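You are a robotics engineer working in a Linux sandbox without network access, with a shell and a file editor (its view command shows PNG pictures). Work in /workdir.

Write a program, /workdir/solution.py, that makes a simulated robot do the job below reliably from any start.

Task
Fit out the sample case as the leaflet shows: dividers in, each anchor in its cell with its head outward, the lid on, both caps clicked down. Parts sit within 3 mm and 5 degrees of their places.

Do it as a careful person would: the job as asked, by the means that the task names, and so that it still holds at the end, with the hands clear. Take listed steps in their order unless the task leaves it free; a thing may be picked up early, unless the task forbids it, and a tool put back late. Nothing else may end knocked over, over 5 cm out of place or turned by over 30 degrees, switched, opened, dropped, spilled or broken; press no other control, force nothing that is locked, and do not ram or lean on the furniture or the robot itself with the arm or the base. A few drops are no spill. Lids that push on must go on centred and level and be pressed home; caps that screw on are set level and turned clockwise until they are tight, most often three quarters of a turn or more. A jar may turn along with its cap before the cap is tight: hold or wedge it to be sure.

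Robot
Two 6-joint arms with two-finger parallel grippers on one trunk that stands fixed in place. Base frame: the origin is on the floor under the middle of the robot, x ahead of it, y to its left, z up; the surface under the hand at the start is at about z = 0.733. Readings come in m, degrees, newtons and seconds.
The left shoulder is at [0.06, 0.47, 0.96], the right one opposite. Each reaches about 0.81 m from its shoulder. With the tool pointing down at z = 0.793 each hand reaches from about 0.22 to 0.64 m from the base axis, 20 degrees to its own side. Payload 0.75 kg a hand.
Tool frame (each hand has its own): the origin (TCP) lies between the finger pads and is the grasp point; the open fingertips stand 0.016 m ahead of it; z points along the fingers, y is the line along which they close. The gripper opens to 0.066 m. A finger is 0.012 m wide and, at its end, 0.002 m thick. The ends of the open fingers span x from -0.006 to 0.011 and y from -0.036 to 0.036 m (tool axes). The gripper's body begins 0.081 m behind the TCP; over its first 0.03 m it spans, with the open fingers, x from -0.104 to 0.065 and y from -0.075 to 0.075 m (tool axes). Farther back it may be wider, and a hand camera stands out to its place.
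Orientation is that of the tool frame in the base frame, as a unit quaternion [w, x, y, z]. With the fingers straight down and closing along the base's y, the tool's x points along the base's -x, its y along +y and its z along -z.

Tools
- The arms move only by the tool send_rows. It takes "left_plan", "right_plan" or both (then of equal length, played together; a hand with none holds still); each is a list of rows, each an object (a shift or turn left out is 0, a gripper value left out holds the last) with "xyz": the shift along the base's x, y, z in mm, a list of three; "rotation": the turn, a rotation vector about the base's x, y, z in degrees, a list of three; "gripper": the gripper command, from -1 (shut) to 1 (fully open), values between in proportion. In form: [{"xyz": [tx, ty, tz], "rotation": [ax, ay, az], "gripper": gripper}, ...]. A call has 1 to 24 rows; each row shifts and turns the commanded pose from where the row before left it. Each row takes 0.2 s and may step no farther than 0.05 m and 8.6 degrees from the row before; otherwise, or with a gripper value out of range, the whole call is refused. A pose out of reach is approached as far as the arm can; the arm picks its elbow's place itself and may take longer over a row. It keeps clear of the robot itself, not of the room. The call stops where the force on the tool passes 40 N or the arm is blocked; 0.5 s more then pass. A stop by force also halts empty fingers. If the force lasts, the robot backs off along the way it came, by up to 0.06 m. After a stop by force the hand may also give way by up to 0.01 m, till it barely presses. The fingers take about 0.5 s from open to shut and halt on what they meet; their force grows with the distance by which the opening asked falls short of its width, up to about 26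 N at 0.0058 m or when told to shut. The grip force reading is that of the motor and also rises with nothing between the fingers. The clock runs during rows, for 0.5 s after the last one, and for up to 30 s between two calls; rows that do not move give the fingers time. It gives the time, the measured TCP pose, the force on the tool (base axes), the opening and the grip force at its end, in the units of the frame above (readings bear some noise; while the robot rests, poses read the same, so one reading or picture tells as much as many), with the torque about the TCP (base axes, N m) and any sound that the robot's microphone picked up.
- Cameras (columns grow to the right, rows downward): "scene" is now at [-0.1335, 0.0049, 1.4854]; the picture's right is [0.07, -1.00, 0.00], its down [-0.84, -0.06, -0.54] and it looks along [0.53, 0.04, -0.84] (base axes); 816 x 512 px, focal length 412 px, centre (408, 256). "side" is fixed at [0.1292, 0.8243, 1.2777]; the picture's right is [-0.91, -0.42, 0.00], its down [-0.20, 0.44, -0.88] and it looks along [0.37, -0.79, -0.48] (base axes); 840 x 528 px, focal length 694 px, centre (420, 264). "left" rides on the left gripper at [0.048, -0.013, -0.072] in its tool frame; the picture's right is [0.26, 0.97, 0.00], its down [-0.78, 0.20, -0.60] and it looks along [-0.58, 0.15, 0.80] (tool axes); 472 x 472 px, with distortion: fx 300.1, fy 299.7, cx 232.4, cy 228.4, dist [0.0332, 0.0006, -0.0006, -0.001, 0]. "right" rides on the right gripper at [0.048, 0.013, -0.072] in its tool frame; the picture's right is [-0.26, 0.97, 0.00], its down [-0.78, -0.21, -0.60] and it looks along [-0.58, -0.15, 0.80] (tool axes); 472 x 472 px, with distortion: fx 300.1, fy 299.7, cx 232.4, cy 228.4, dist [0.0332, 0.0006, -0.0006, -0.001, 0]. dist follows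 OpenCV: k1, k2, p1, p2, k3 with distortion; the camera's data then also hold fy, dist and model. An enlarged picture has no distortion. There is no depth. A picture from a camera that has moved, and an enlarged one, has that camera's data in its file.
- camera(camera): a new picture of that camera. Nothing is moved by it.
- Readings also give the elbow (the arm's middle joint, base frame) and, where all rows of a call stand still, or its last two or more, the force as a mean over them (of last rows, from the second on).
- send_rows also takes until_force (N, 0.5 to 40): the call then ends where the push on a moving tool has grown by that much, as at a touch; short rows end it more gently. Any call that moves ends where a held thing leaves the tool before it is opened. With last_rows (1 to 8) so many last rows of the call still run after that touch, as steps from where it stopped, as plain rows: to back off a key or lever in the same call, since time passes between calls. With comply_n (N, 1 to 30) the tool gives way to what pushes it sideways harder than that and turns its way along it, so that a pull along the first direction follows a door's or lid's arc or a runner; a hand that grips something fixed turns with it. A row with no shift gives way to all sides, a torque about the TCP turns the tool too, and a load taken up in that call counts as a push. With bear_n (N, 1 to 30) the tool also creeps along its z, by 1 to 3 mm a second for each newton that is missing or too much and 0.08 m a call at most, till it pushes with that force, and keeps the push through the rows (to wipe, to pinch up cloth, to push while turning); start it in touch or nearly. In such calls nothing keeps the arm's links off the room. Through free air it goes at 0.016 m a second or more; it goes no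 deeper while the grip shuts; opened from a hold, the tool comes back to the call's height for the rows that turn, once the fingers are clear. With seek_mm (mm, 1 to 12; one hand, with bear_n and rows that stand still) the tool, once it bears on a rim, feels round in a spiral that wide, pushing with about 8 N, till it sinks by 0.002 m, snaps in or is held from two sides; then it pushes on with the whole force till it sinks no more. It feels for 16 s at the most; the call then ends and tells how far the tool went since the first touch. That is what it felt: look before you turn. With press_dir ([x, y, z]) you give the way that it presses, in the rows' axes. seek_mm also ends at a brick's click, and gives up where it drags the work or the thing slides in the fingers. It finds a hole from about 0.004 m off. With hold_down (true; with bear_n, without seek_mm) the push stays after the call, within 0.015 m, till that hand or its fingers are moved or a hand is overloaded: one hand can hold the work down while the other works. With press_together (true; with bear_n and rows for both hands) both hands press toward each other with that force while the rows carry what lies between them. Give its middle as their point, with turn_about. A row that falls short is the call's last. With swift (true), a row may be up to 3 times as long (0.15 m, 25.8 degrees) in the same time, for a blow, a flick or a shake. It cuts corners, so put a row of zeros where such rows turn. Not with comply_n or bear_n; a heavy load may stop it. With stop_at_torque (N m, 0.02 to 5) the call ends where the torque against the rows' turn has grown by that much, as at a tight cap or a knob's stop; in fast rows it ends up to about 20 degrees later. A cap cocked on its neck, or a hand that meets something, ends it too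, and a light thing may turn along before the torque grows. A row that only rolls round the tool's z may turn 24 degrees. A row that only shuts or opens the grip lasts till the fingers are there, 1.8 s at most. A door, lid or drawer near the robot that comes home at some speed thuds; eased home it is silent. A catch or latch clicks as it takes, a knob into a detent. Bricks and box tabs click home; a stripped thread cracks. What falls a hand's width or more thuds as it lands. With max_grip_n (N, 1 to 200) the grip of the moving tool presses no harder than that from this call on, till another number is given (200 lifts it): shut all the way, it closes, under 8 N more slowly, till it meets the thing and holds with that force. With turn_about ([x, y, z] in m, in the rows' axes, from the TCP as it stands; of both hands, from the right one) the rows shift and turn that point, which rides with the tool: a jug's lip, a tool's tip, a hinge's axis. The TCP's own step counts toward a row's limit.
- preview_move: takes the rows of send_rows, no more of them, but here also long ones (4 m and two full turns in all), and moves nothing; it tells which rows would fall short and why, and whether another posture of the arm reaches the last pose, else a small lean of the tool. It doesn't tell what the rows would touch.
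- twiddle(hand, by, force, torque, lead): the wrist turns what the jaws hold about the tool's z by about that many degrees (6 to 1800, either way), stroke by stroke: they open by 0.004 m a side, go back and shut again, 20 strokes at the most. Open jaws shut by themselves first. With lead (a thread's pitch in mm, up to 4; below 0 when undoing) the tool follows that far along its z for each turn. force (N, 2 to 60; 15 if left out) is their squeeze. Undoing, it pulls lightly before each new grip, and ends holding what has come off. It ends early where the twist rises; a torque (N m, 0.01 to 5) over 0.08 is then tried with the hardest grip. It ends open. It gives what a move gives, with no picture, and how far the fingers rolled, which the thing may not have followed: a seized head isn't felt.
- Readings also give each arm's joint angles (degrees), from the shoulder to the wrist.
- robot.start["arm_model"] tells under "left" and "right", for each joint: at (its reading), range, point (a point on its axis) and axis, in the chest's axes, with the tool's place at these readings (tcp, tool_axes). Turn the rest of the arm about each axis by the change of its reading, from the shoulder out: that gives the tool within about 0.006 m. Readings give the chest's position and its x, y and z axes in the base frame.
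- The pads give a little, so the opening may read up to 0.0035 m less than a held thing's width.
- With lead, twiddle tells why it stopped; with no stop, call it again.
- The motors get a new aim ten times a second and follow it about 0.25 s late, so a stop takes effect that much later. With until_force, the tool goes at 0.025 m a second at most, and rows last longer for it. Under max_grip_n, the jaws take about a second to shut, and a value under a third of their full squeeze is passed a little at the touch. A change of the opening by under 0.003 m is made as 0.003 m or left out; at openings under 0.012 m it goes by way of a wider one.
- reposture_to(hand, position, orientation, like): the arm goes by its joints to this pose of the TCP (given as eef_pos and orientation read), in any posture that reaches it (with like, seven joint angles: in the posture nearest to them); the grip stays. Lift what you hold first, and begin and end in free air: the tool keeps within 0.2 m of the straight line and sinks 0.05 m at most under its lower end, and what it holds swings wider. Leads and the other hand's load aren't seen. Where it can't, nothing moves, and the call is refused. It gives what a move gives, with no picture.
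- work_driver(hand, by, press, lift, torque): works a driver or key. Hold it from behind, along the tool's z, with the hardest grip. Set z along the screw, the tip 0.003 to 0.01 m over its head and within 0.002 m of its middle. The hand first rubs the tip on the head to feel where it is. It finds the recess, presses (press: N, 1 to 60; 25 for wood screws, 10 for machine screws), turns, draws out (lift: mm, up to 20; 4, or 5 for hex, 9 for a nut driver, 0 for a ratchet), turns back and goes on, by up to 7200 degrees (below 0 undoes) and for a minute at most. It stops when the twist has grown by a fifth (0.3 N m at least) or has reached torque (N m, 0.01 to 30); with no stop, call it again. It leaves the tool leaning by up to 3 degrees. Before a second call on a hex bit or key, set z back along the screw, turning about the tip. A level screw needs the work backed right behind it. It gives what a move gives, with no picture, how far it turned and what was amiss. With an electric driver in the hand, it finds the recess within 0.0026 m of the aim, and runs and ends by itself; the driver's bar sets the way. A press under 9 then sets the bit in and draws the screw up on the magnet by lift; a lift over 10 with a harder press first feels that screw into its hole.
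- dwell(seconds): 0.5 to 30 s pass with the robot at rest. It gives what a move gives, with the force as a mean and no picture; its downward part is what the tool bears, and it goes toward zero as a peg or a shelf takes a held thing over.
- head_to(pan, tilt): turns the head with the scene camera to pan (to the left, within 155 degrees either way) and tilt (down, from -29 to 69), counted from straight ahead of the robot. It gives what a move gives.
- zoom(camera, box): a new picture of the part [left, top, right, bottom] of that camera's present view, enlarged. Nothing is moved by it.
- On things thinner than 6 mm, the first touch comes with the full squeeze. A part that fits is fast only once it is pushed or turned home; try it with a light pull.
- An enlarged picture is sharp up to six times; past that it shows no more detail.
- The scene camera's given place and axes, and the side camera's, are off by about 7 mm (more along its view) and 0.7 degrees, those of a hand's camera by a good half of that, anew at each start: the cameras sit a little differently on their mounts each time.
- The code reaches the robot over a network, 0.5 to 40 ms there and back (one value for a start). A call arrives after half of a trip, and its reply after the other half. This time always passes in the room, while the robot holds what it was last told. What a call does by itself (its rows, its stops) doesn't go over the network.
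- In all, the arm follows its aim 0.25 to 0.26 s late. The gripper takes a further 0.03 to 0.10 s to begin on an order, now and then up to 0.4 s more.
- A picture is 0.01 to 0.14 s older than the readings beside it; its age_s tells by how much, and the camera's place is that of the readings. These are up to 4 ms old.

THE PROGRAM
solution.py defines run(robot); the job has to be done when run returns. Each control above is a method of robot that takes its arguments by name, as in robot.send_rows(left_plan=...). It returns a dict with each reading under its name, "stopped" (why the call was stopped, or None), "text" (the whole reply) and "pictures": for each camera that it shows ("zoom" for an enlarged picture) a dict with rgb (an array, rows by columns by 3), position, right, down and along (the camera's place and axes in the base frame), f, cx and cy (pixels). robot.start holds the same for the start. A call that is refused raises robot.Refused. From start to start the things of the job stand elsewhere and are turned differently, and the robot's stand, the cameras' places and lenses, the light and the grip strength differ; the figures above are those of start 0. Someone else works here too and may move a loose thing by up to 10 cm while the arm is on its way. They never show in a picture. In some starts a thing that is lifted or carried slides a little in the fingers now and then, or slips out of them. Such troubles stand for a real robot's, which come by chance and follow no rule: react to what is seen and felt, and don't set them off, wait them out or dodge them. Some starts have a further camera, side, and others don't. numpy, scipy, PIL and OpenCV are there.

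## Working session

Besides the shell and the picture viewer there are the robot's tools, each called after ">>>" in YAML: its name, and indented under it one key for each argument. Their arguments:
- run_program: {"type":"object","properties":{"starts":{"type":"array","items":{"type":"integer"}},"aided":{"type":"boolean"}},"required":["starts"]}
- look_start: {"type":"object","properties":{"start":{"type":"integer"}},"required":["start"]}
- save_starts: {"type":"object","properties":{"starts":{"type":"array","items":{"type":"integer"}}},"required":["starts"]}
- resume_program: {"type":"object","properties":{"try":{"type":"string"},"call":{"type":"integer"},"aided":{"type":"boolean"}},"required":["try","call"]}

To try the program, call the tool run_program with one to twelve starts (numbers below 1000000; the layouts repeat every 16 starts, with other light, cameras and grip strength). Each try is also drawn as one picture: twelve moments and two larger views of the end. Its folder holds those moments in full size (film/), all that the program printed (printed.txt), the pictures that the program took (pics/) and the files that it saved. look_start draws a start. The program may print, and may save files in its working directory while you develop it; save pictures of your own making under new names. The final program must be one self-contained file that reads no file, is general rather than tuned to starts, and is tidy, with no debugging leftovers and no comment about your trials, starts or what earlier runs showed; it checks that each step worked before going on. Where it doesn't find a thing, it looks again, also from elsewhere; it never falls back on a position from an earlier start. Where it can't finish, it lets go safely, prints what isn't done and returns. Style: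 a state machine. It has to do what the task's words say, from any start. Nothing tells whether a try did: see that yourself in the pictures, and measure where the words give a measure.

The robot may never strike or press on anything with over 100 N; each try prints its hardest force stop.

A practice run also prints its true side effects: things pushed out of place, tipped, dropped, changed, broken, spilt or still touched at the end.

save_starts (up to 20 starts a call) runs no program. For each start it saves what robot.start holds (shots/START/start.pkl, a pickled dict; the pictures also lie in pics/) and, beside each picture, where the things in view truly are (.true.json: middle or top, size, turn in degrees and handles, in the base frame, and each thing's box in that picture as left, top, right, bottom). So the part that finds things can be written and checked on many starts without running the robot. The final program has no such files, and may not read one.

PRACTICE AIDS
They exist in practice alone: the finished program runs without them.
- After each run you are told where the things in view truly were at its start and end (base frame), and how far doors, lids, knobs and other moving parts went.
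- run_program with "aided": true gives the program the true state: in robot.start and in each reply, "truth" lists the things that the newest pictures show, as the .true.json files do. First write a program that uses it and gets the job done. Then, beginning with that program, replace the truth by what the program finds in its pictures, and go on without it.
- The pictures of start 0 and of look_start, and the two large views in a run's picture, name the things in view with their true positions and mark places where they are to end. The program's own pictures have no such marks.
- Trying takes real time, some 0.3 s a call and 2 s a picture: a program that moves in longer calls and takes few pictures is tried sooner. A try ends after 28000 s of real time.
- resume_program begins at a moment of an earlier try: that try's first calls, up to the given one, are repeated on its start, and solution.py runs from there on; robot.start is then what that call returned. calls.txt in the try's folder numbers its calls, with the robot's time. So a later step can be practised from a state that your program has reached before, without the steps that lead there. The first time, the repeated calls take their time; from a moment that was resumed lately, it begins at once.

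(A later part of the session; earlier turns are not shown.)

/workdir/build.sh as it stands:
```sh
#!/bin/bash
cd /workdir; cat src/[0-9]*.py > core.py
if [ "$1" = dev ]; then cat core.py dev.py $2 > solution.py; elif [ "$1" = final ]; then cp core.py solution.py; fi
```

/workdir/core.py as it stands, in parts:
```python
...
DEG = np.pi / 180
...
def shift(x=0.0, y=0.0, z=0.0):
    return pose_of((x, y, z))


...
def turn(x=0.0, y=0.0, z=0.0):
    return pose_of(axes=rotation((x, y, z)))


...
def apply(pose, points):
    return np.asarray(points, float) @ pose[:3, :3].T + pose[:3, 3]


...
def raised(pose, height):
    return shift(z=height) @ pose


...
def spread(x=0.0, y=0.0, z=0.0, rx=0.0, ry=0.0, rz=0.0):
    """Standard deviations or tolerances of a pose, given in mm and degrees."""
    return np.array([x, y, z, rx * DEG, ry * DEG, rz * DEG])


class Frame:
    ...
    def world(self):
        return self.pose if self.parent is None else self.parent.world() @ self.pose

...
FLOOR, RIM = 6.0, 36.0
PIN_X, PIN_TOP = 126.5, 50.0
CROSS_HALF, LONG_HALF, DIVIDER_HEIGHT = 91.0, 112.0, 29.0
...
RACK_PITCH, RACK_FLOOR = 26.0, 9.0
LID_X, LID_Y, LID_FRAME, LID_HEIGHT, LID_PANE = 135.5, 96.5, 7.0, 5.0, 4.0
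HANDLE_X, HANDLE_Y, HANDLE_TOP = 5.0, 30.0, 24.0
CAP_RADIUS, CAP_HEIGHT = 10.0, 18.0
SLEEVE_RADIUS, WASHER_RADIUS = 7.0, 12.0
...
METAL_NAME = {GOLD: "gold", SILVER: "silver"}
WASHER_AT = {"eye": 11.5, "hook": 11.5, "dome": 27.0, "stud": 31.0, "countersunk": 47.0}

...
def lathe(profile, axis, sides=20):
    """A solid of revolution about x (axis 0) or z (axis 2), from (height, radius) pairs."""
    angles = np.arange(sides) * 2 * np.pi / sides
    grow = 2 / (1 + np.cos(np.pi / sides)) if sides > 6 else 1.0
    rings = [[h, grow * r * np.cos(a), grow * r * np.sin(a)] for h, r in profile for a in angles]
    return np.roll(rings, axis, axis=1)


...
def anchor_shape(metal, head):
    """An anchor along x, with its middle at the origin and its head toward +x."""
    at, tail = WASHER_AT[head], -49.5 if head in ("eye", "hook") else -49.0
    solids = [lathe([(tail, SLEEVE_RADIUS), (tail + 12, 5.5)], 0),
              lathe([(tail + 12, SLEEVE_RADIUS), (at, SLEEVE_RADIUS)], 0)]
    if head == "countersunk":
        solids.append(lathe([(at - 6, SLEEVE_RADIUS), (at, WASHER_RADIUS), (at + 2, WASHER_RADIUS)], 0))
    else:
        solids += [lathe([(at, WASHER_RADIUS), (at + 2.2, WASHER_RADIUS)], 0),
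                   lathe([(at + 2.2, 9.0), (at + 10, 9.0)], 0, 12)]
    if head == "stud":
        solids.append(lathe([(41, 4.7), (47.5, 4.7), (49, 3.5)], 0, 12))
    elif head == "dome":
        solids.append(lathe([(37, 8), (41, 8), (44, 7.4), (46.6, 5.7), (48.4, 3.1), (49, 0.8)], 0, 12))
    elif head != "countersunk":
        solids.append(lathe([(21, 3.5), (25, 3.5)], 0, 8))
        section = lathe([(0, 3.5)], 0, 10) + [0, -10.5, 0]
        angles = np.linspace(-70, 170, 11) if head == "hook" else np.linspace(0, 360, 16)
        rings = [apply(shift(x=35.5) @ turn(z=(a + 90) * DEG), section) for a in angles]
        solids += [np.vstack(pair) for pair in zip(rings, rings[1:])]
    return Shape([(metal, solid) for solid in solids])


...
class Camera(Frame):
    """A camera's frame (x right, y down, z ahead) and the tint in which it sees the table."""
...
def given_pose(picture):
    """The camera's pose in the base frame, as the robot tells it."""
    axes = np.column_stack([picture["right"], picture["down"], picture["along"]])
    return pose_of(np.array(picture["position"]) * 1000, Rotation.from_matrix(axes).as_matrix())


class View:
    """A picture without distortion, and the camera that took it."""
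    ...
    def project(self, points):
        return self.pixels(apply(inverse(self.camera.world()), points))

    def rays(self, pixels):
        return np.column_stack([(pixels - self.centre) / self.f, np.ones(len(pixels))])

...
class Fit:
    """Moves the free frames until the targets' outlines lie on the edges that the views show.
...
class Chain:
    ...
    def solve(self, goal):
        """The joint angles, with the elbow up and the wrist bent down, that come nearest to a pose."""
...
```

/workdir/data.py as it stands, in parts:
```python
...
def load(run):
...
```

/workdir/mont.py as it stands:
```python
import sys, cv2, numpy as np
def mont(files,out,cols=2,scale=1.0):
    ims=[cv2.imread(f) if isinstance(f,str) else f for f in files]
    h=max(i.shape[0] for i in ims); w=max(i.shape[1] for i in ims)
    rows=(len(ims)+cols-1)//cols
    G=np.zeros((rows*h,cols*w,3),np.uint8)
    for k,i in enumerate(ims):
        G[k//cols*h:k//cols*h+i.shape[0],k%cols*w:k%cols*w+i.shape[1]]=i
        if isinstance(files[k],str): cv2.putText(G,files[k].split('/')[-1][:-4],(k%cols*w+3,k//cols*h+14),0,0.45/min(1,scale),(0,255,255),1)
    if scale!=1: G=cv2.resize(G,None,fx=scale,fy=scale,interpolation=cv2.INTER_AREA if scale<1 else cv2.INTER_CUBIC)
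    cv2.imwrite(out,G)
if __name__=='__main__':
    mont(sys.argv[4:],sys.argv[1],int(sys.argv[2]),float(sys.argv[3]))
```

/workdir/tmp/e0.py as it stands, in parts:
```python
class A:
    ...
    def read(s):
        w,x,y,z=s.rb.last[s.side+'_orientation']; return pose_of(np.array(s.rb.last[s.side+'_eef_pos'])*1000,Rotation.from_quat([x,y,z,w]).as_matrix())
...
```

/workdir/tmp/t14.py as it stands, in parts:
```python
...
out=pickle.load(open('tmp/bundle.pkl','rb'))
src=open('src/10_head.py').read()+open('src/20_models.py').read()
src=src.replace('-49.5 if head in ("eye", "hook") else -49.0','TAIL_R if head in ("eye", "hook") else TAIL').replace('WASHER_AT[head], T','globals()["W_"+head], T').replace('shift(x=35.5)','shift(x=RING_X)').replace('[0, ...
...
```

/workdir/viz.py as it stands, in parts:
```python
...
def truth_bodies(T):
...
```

```bash
cd /workdir && ls shots shots/8 shots/8/pics; ls runs/008_start8 runs/008_start8/pics | head -60; python3 - <<'E'
import pickle
s=pickle.load(open('shots/8/start.pkl','rb'))
print(s.keys()); print(s['text'][:1500]); print({k:(v if k!='rgb' else v.shape) for k,v in s['pictures']['scene'].items()})
print(s['arm_model'])
E
```

```text
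shots:
0
1
10
11
12
13
14
15
2
3
4
5
6
7
8
9

shots/8:
pics
start.pkl

shots/8/pics:
000_left.json
000_left.png
000_left.true.json
000_right.json
000_right.png
000_right.true.json
000_scene.json
000_scene.png
000_scene.true.json
000_side.json
000_side.png
000_side.true.json
runs/008_start8:
calls.txt
film
film.png
log.pkl
pics
printed.txt
solution.py

runs/008_start8/pics:
000_left.json
000_left.png
000_right.json
000_right.png
000_scene.json
000_scene.png
000_side.json
000_side.png
009_scene.json
009_scene.png
010_zoom.json
010_zoom.png
011_zoom.json
011_zoom.png
012_zoom.json
012_zoom.png
013_zoom.json
013_zoom.png
014_zoom.json
014_zoom.png
015_zoom.json
015_zoom.png
018_zoom.json
018_zoom.png
021_zoom.json
021_zoom.png
023_zoom.json
023_zoom.png
027_zoom.json
027_zoom.png
029_zoom.json
029_zoom.png
033_zoom.json
033_zoom.png
035_zoom.json
035_zoom.png
039_zoom.json
039_zoom.png
041_zoom.json
041_zoom.png
045_zoom.json
045_zoom.png
047_zoom.json
047_zoom.png
051_zoom.json
051_zoom.png
053_zoom.json
053_zoom.png
057_zoom.json
057_zoom.png
dict_keys(['stopped', 'text', 'time', 'left_eef_pos', 'left_orientation', 'left_force', 'left_wrist_torque', 'left_finger_gap', 'left_finger_force', 'left_joint angles', 'left_elbow', 'right_eef_pos', 'right_orientation', 'right_force', 'right_wrist_torque', 'right_finger_gap', 'right_finger_force', 'right_joint angles', 'right_elbow', 'chest position', 'chest axes', 'head pan, tilt', 'pictures', 'arm_model'])
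time: 0.0
left_eef_pos: [0.3677, 0.1976, 0.987]
left_orientation: [-0.009, 0.002, 1.0, 0.007]
left_force: [-0.2, 0.7, -0.3]
left_wrist_torque: [-0.02, 0.06, 0.03]
left_finger_gap: 0.0659
left_finger_force: 0.0
left_joint angles: [41.5, 12.0, 0.0, 88.5, 0.1, 80.8, 41.3]
left_elbow: [0.1499, 0.39, 1.2409]
right_eef_pos: [0.3253, -0.1355, 1.0071]
right_orientation: [-0.008, -0.003, 1.0, -0.01]
right_force: [0.0, 0.0, -0.1]
right_wrist_torque: [0.02, -0.04, 0.02]
right_finger_gap: 0.0659
right_finger_force: 0.0
right_joint angles: [51.5, 14.6, 0.0, 80.8, 0.0, 86.0, 51.2]
right_elbow: [0.1429, -0.3658, 1.2349]
chest position: [-0.0, -0.0001, 0.9602]
chest axes: [[1.0, 0.0, 0.0], [0.0, 1.0, 0.0], [0.0, 0.0, 1.0]]
head pan, tilt: [6.7, 49.5]
{'position': array([-0.1248,  0.0097,  1.4966]), 'right': array([ 0.1171, -0.9931,  0.    ]), 'down': array([-0.7556, -0.0891, -0.6489]), 'along': array([ 0.6445,  0.076 , -0.7608]), 'f': 406.0, 'cx': 408.0, 'cy': 256.0, 'age_s': 0.05, 'rgb': (512, 816, 3)}
{'left': {'at': [41.51, 11.97, 0.0, 88.51, 0.09, 80.78, 41.27], 'range': [[-175.0, 175.0], [-104.0, 70.0], [0.0, 0.0], [2.0, 178.0], [-175.0, 175.0], [-105.0, 126.0], [-175.0, 175.0]], 'point': [[0.06, 0.47, -0.048], [0.06, 0.47, 0.0], [0.06, 0.47, 0.0], [0.1502, 0.3902, 0.2811], [0.2975, 0.2598, 0.2447], [0.3711, 0.1947, 0.2266], [0.3693, 0.1961, 0.1218]], 'axis': [[0.0, 0.0, -1.0], [0.6627, 0.7489, 0.0], [0.0, 0.0, 0.0], [0.6627, 0.7489, 0.0], [-0.7364, 0.6516, 0.1819], [0.6625, 0.7491, -0.0015], [0.0175, -0.0135, 0.9998]], 'slides': [False, False, False, False, False, False, False], 'tcp': [0.3677, 0.1974, 0.0269], 'tool_axes': [[-0.9999, 0.003, 0.0167], [0.0032, 0.9999, 0.0134], [-0.0167, 0.0135, -0.9998]]}, 'right': {'at': [51.53, 14.6, 0.0, 80.85, 0.05, 86.01, 51.16], 'range': [[-175.0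, 175.0], [-104.0, 70.0], [0.0, 0.0], [2.0, 178.0], [-175.0, 175.0], [-105.0, 126.0], [-175.0, 175.0]], 'point': [[0.06, -0.47, -0.0481], [0.06, -0.47, 0.0], [0.06, -0.47, 0.0], [0.1429, -0.3657, 0.2753], [0.2667, -0.2098, 0.2563], [0.3287, -0.1319, 0.2469], [0.3269, -0.1339, 0.1422]], 'axis': [[0.0, 0.0, 1.0], [-0.7829, 0.6221, 0.0], [0.0, 0.0, 0.0], [-0.7829, 0.6221, 0.0], [0.6193, 0.7794, -0.0948], [-0.7829, 0.6222, 0.0009], [-0.0164, -0.0193, -0.9997]], 'slides': [False, False, False, False, False, False, False], 'tcp': [0.3255, -0.1357, 0.0472], 'tool_axes': [[-0.9999, -0.0054, 0.0157], [-0.0057, 0.9998, -0.0192], [-0.0156, -0.0193, -0.9997]]}}
```

```bash
cd /workdir && python3 - <<'E'
from mont import mont
import data
fs=[]
for s in range(16):
    log,P=data.load(f'runs/00{7+s//8}_start{s}')
    import cv2
    im=cv2.imread(P[0]['file'])[:360,90:760].copy(); cv2.putText(im,str(s),(5,25),0,0.9,(0,255,255),2); fs.append(im)
mont(fs[:8],'tmp/a.png',2,1.0); mont(fs[8:],'tmp/b.png',2,1.0)
E
```

```text
(no output)
```

View /workdir/tmp/a.png

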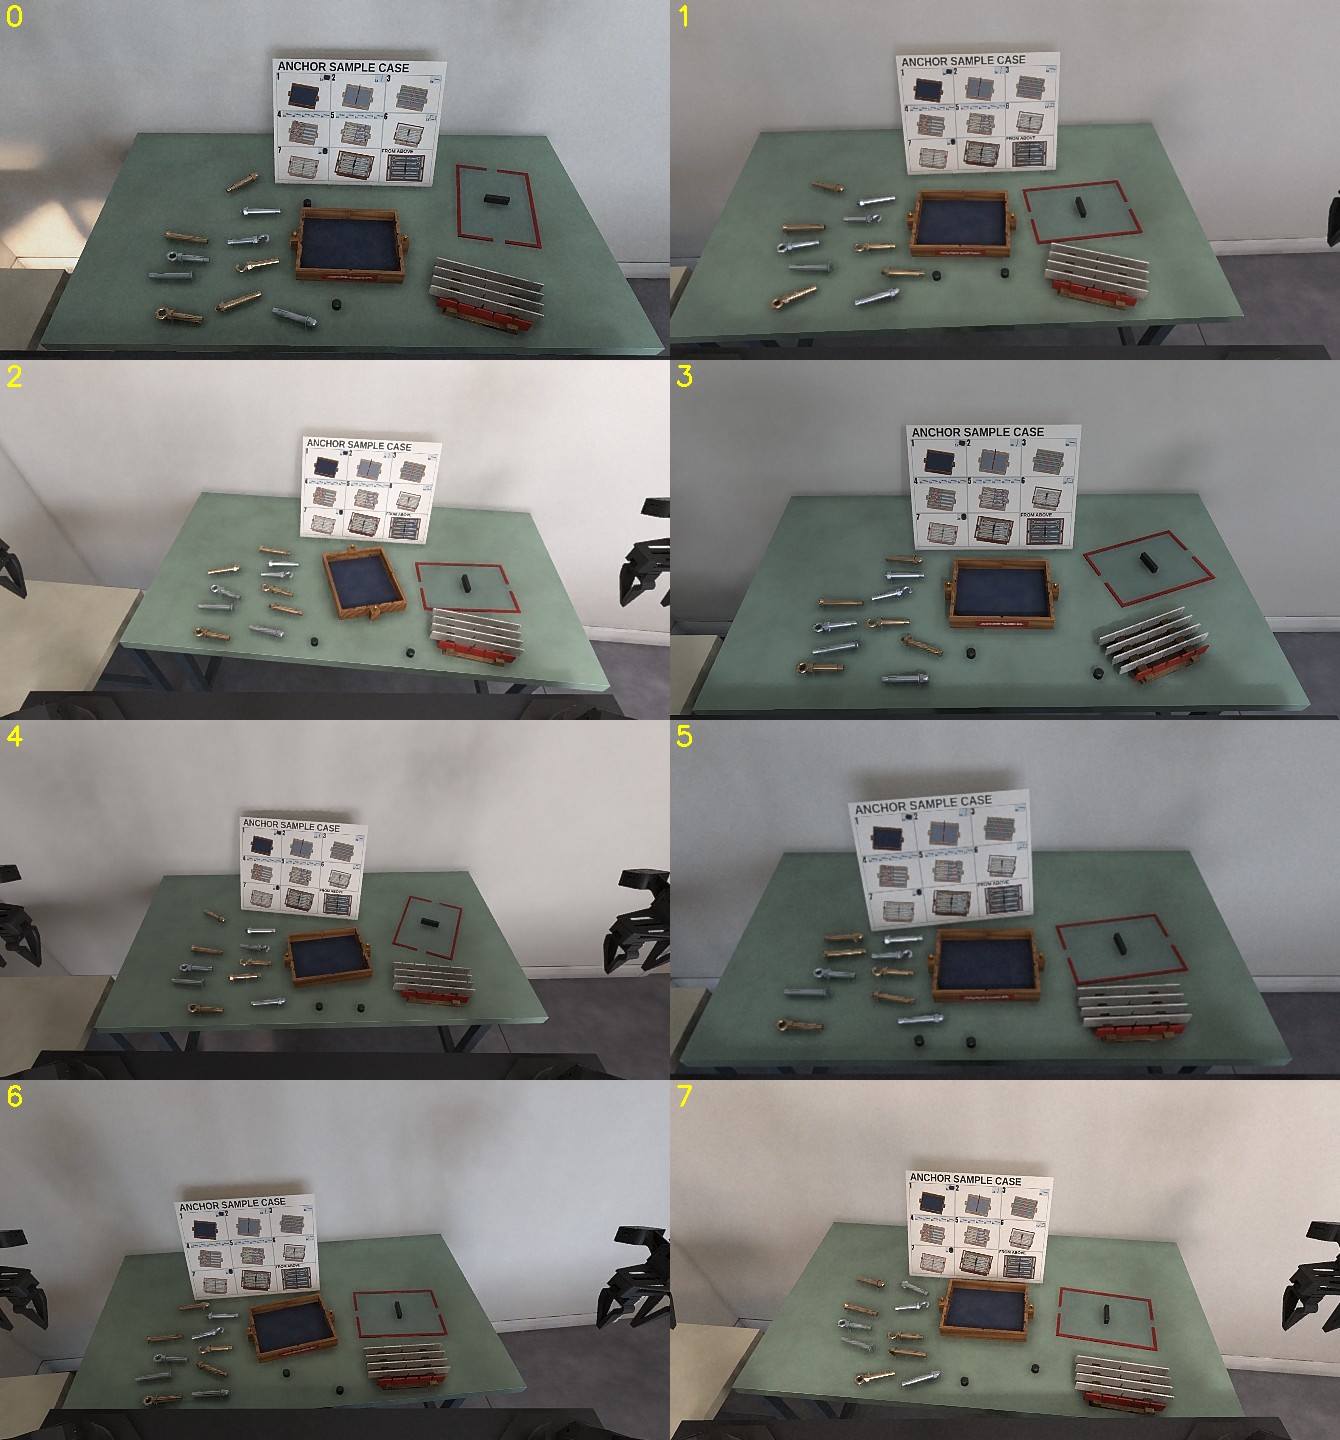

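View /workdir/tmp/b.png

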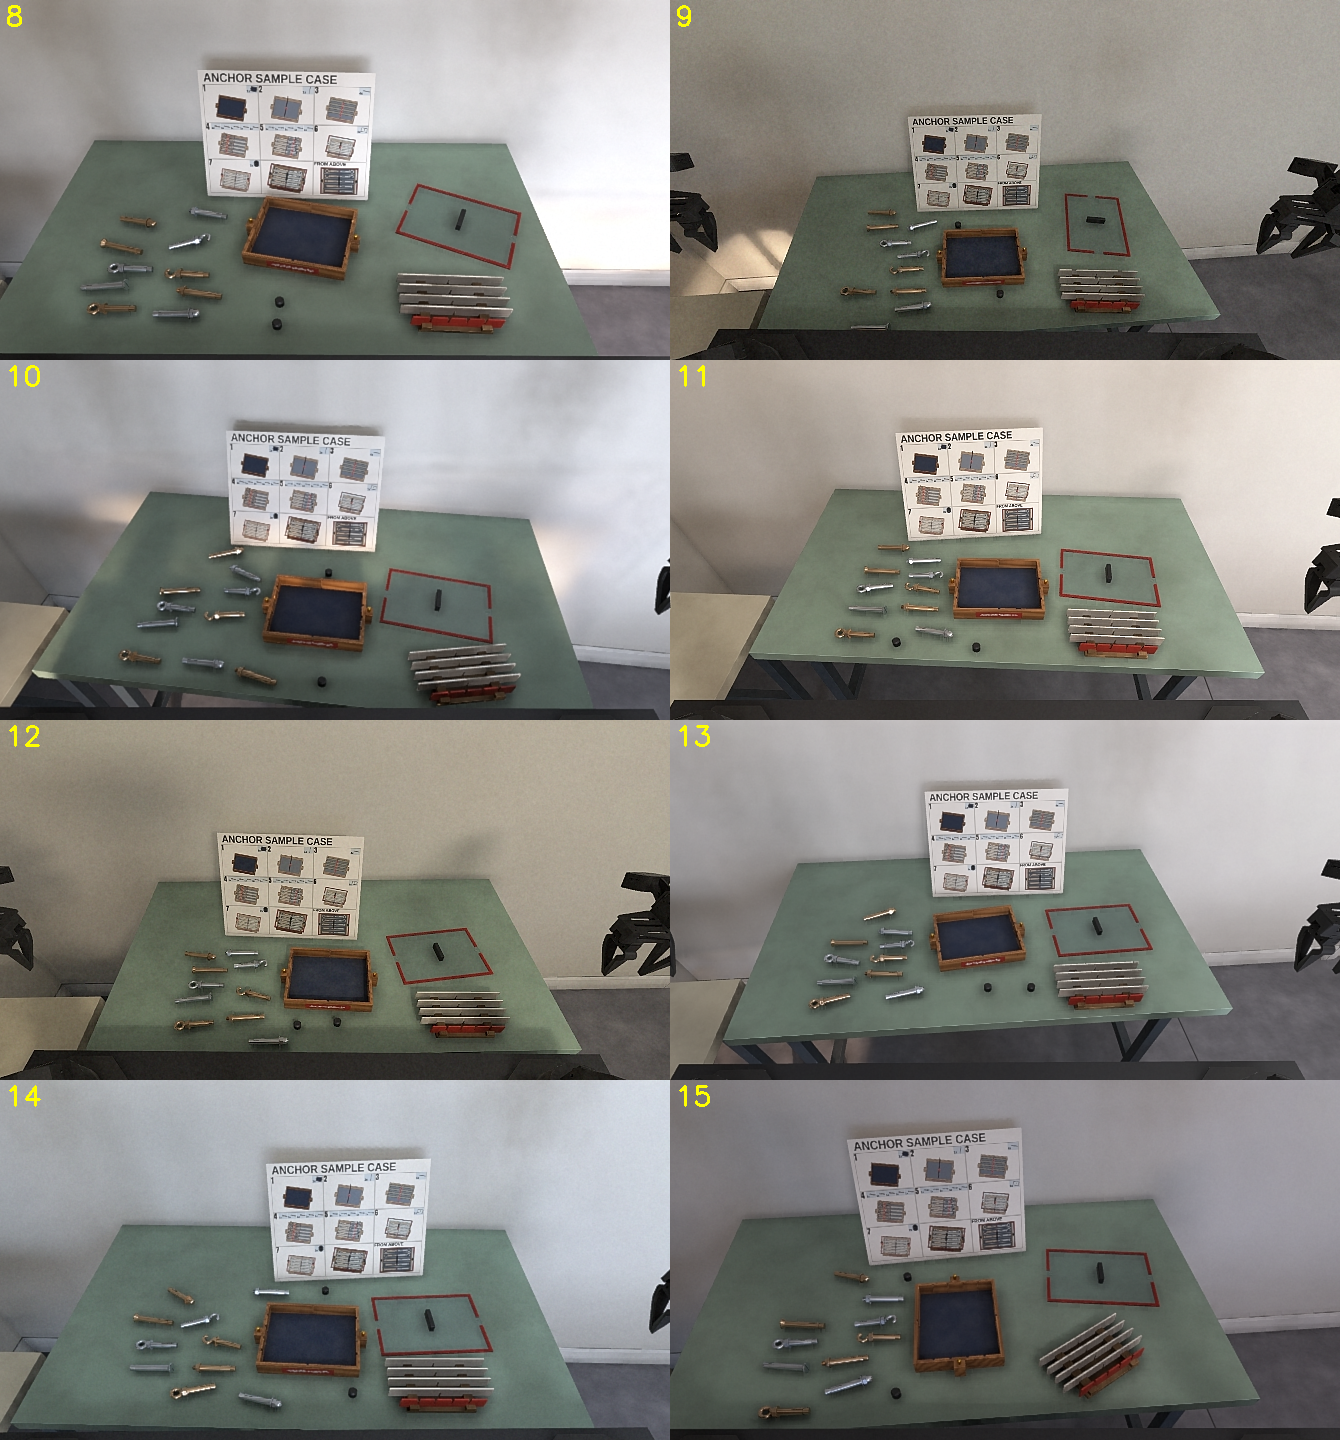

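```bash
cd /workdir && python3 - <<'E'
import re
p='src/20_models.py'; s=open(p).read()
s=s.replace("PIN_X, PIN_TOP = 126.5, 50.0","PIN_X, PIN_TOP = 126.5, 49.7")
s=s.replace("135.5, 96.5, 7.0, 5.0, 4.0","135.5, 96.5, 8.0, 4.2, 3.5").replace("HANDLE_TOP = 5.0, 30.0, 24.0","HANDLE_TOP = 5.9, 30.0, 22.7")
s=s.replace("CAP_HEIGHT = 10.0, 18.0","CAP_HEIGHT = 10.0, 17.7")
s=s.replace('"eye": 11.5, "hook": 11.5','"eye": 10.4, "hook": 10.4').replace("shift(x=35.5)","shift(x=34.7)").replace("np.linspace(-70, 170, 11)","np.linspace(-60, 170, 11)").replace("section = lathe([(0, 3.5)], 0, 10)","section = lathe([(0, 3.3)], 0, 10)").replace("[(21, 3.5), (25, 3.5)]","[(20, 3.5), (25, 3.5)]")
open(p,'w').write(s)
E
./build.sh; cat > tmp/t15.py <<'E'
import sys; sys.path.insert(0,'.')
from core import *; import data, viz; from mont import mont
ims=[]
for s in range(8,16):
    log,P=data.load(f'runs/008_start{s}')
    T=[o for o in P if o['tag']=='tile']
    c={8:(339,181),9:(1021-670,196),10:(349,533-360),11:(1015-670,517-360),12:(337,921-720),13:(1042-670,878-720),14:(398,1258-1080),15:(998-670,1239-1080)}[s]
    x,y=(c[0]+90-310)*3.2,(c[1]-10)*3.2; t=T[1]
    if y>440: t=T[4]; y-=140*3.2
    im=cv2.imread(t['file']); ims.append(cv2.resize(cv2.getRectSubPix(im,(150,120),(x,y)),None,fx=2.6,fy=2.6,interpolation=cv2.INTER_CUBIC))
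mont(ims,'tmp/a.png',4)
E
export OMP_NUM_THREADS=1; python3 tmp/t15.py; python3 mont.py tmp/b.png 2 0.9 shots/8/pics/000_side.png $(ls shots/{9,6,12,7}/pics/000_side.png 2>/dev/null | head -1)
```

```text
(no output)
```

View /workdir/tmp/a.png

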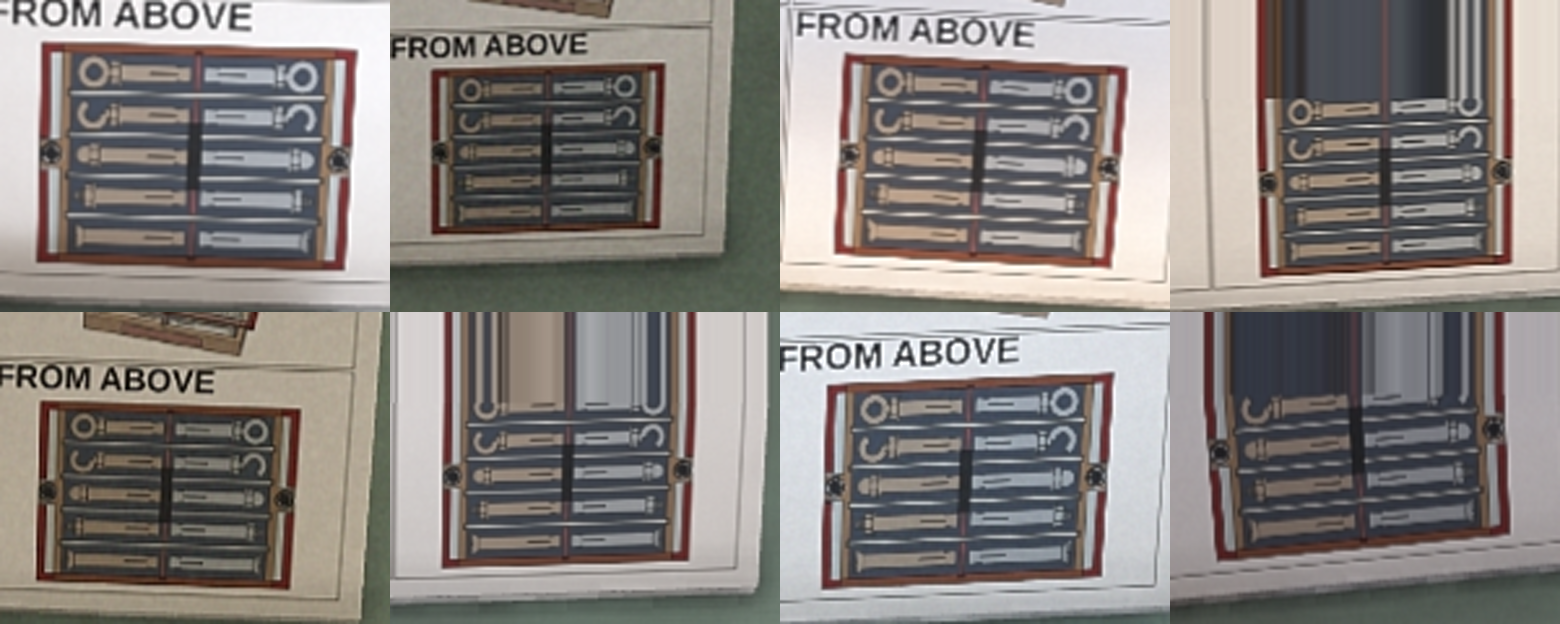

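View /workdir/tmp/b.png

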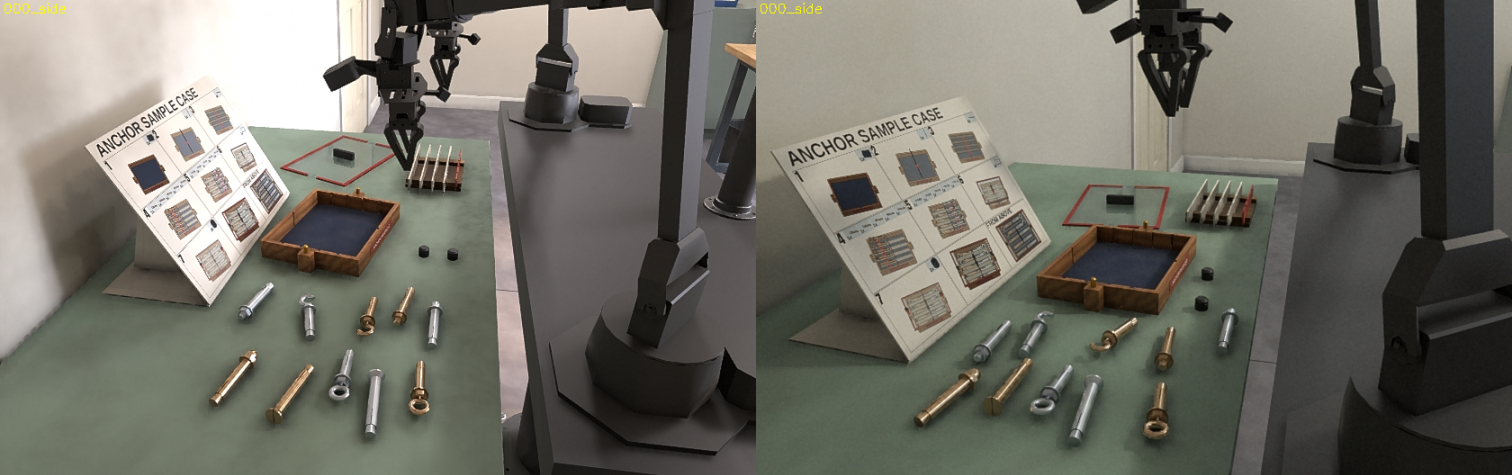

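```bash
cd /workdir && cat > tmp/t15.py <<'E'
import sys,pickle; sys.path.insert(0,'.')
from core import *; import data, viz
from scipy.optimize import least_squares
np.set_printoptions(precision=2,suppress=True)
C={0:[(273,59),(447,62),(432,186),(274,183)],8:[(198,70),(375,73),(370,199),(207,196)],3:[(237,65),(411,64),(403,189),(245,189)],14:[(266,83),(431,79),(423,195),(274,201)],15:[(177,58),(350,48),(355,171),(198,185)]}
for s,c in C.items():
    log,P=data.load(f'runs/00{7+s//8}_start{s}'); B,z0=viz.truth_bodies(P[0]['truth'])
    full=data.pic(P[0]); cam=Camera('scene',full,raised(given_pose(full),-z0)); V=[View(cam,data.pic(o)) for o in P if o['tag']=='tile']
    Fit(V,B,B,{cam:spread(7,7,12,1,1,1)},20); v=View(cam,full); c=np.array(c)+[90,0]
    def r(p): return (v.project(apply(shift(p[0],p[1])@turn(z=p[2]*DEG)@turn(y=p[5]*DEG),[[0,p[3],p[4]],[0,-p[3],p[4]],[0,-p[3],0],[0,p[3],0]]))-c).ravel()
    o=least_squares(r,[700,0,0,190,280,30]); print(s,o.x,np.abs(o.fun).max())
    if s==8:
        st=pickle.load(open('shots/8/start.pkl','rb')); sp=st['pictures']['side']; sv=View(Camera('s',sp,given_pose(sp)),sp)
        col=st['pictures']['scene']['rgb'][:,408].astype(int); row=np.argmax(col[200:-2,1]-col[202:,1]>30*(col[202:,1]<60)+999*(col[202:,1]>=60))+201
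        g=full['rgb'][300:,408,1].astype(int); row=np.flatnonzero(g>70)[-1]+300 if 0 else 356
        d=cam.world()[:3,:3]@v.rays(np.array([[408,row]]))[0]; e=cam.world()[:3,3]+[0,0,z0]
        for px in ((498/.9,100/.9),(530/.9,475/.9)):
            d2=sv.camera.world()[:3,:3]@sv.rays(np.array([px]))[0]; e2=sv.camera.world()[:3,3]
            t=np.linalg.solve(np.array([d[[0,2]],-d2[[0,2]]]).T,(e2-e)[[0,2]]); print(e2+t[1]*d2)
E
export OMP_NUM_THREADS=1; python3 tmp/t15.py
```

```text
0 [710.92 -90.12  -1.39 211.77 302.62  31.29] 0.5865924699252218
8 [662.44  86.99  -1.22 214.74 305.11  34.49] 0.7257485093568334
[ 183.82 -675.93  811.67]
[195.36 581.4  786.33]
3 [695.65 -20.19   0.33 212.   304.4   32.66] 0.3116101219251277
14 [678.54 -93.87   2.24 212.37 303.3   31.69] 0.3474581740934184
15 [718.27 111.9    6.85 212.21 306.56  32.98] 0.57095290487905
```

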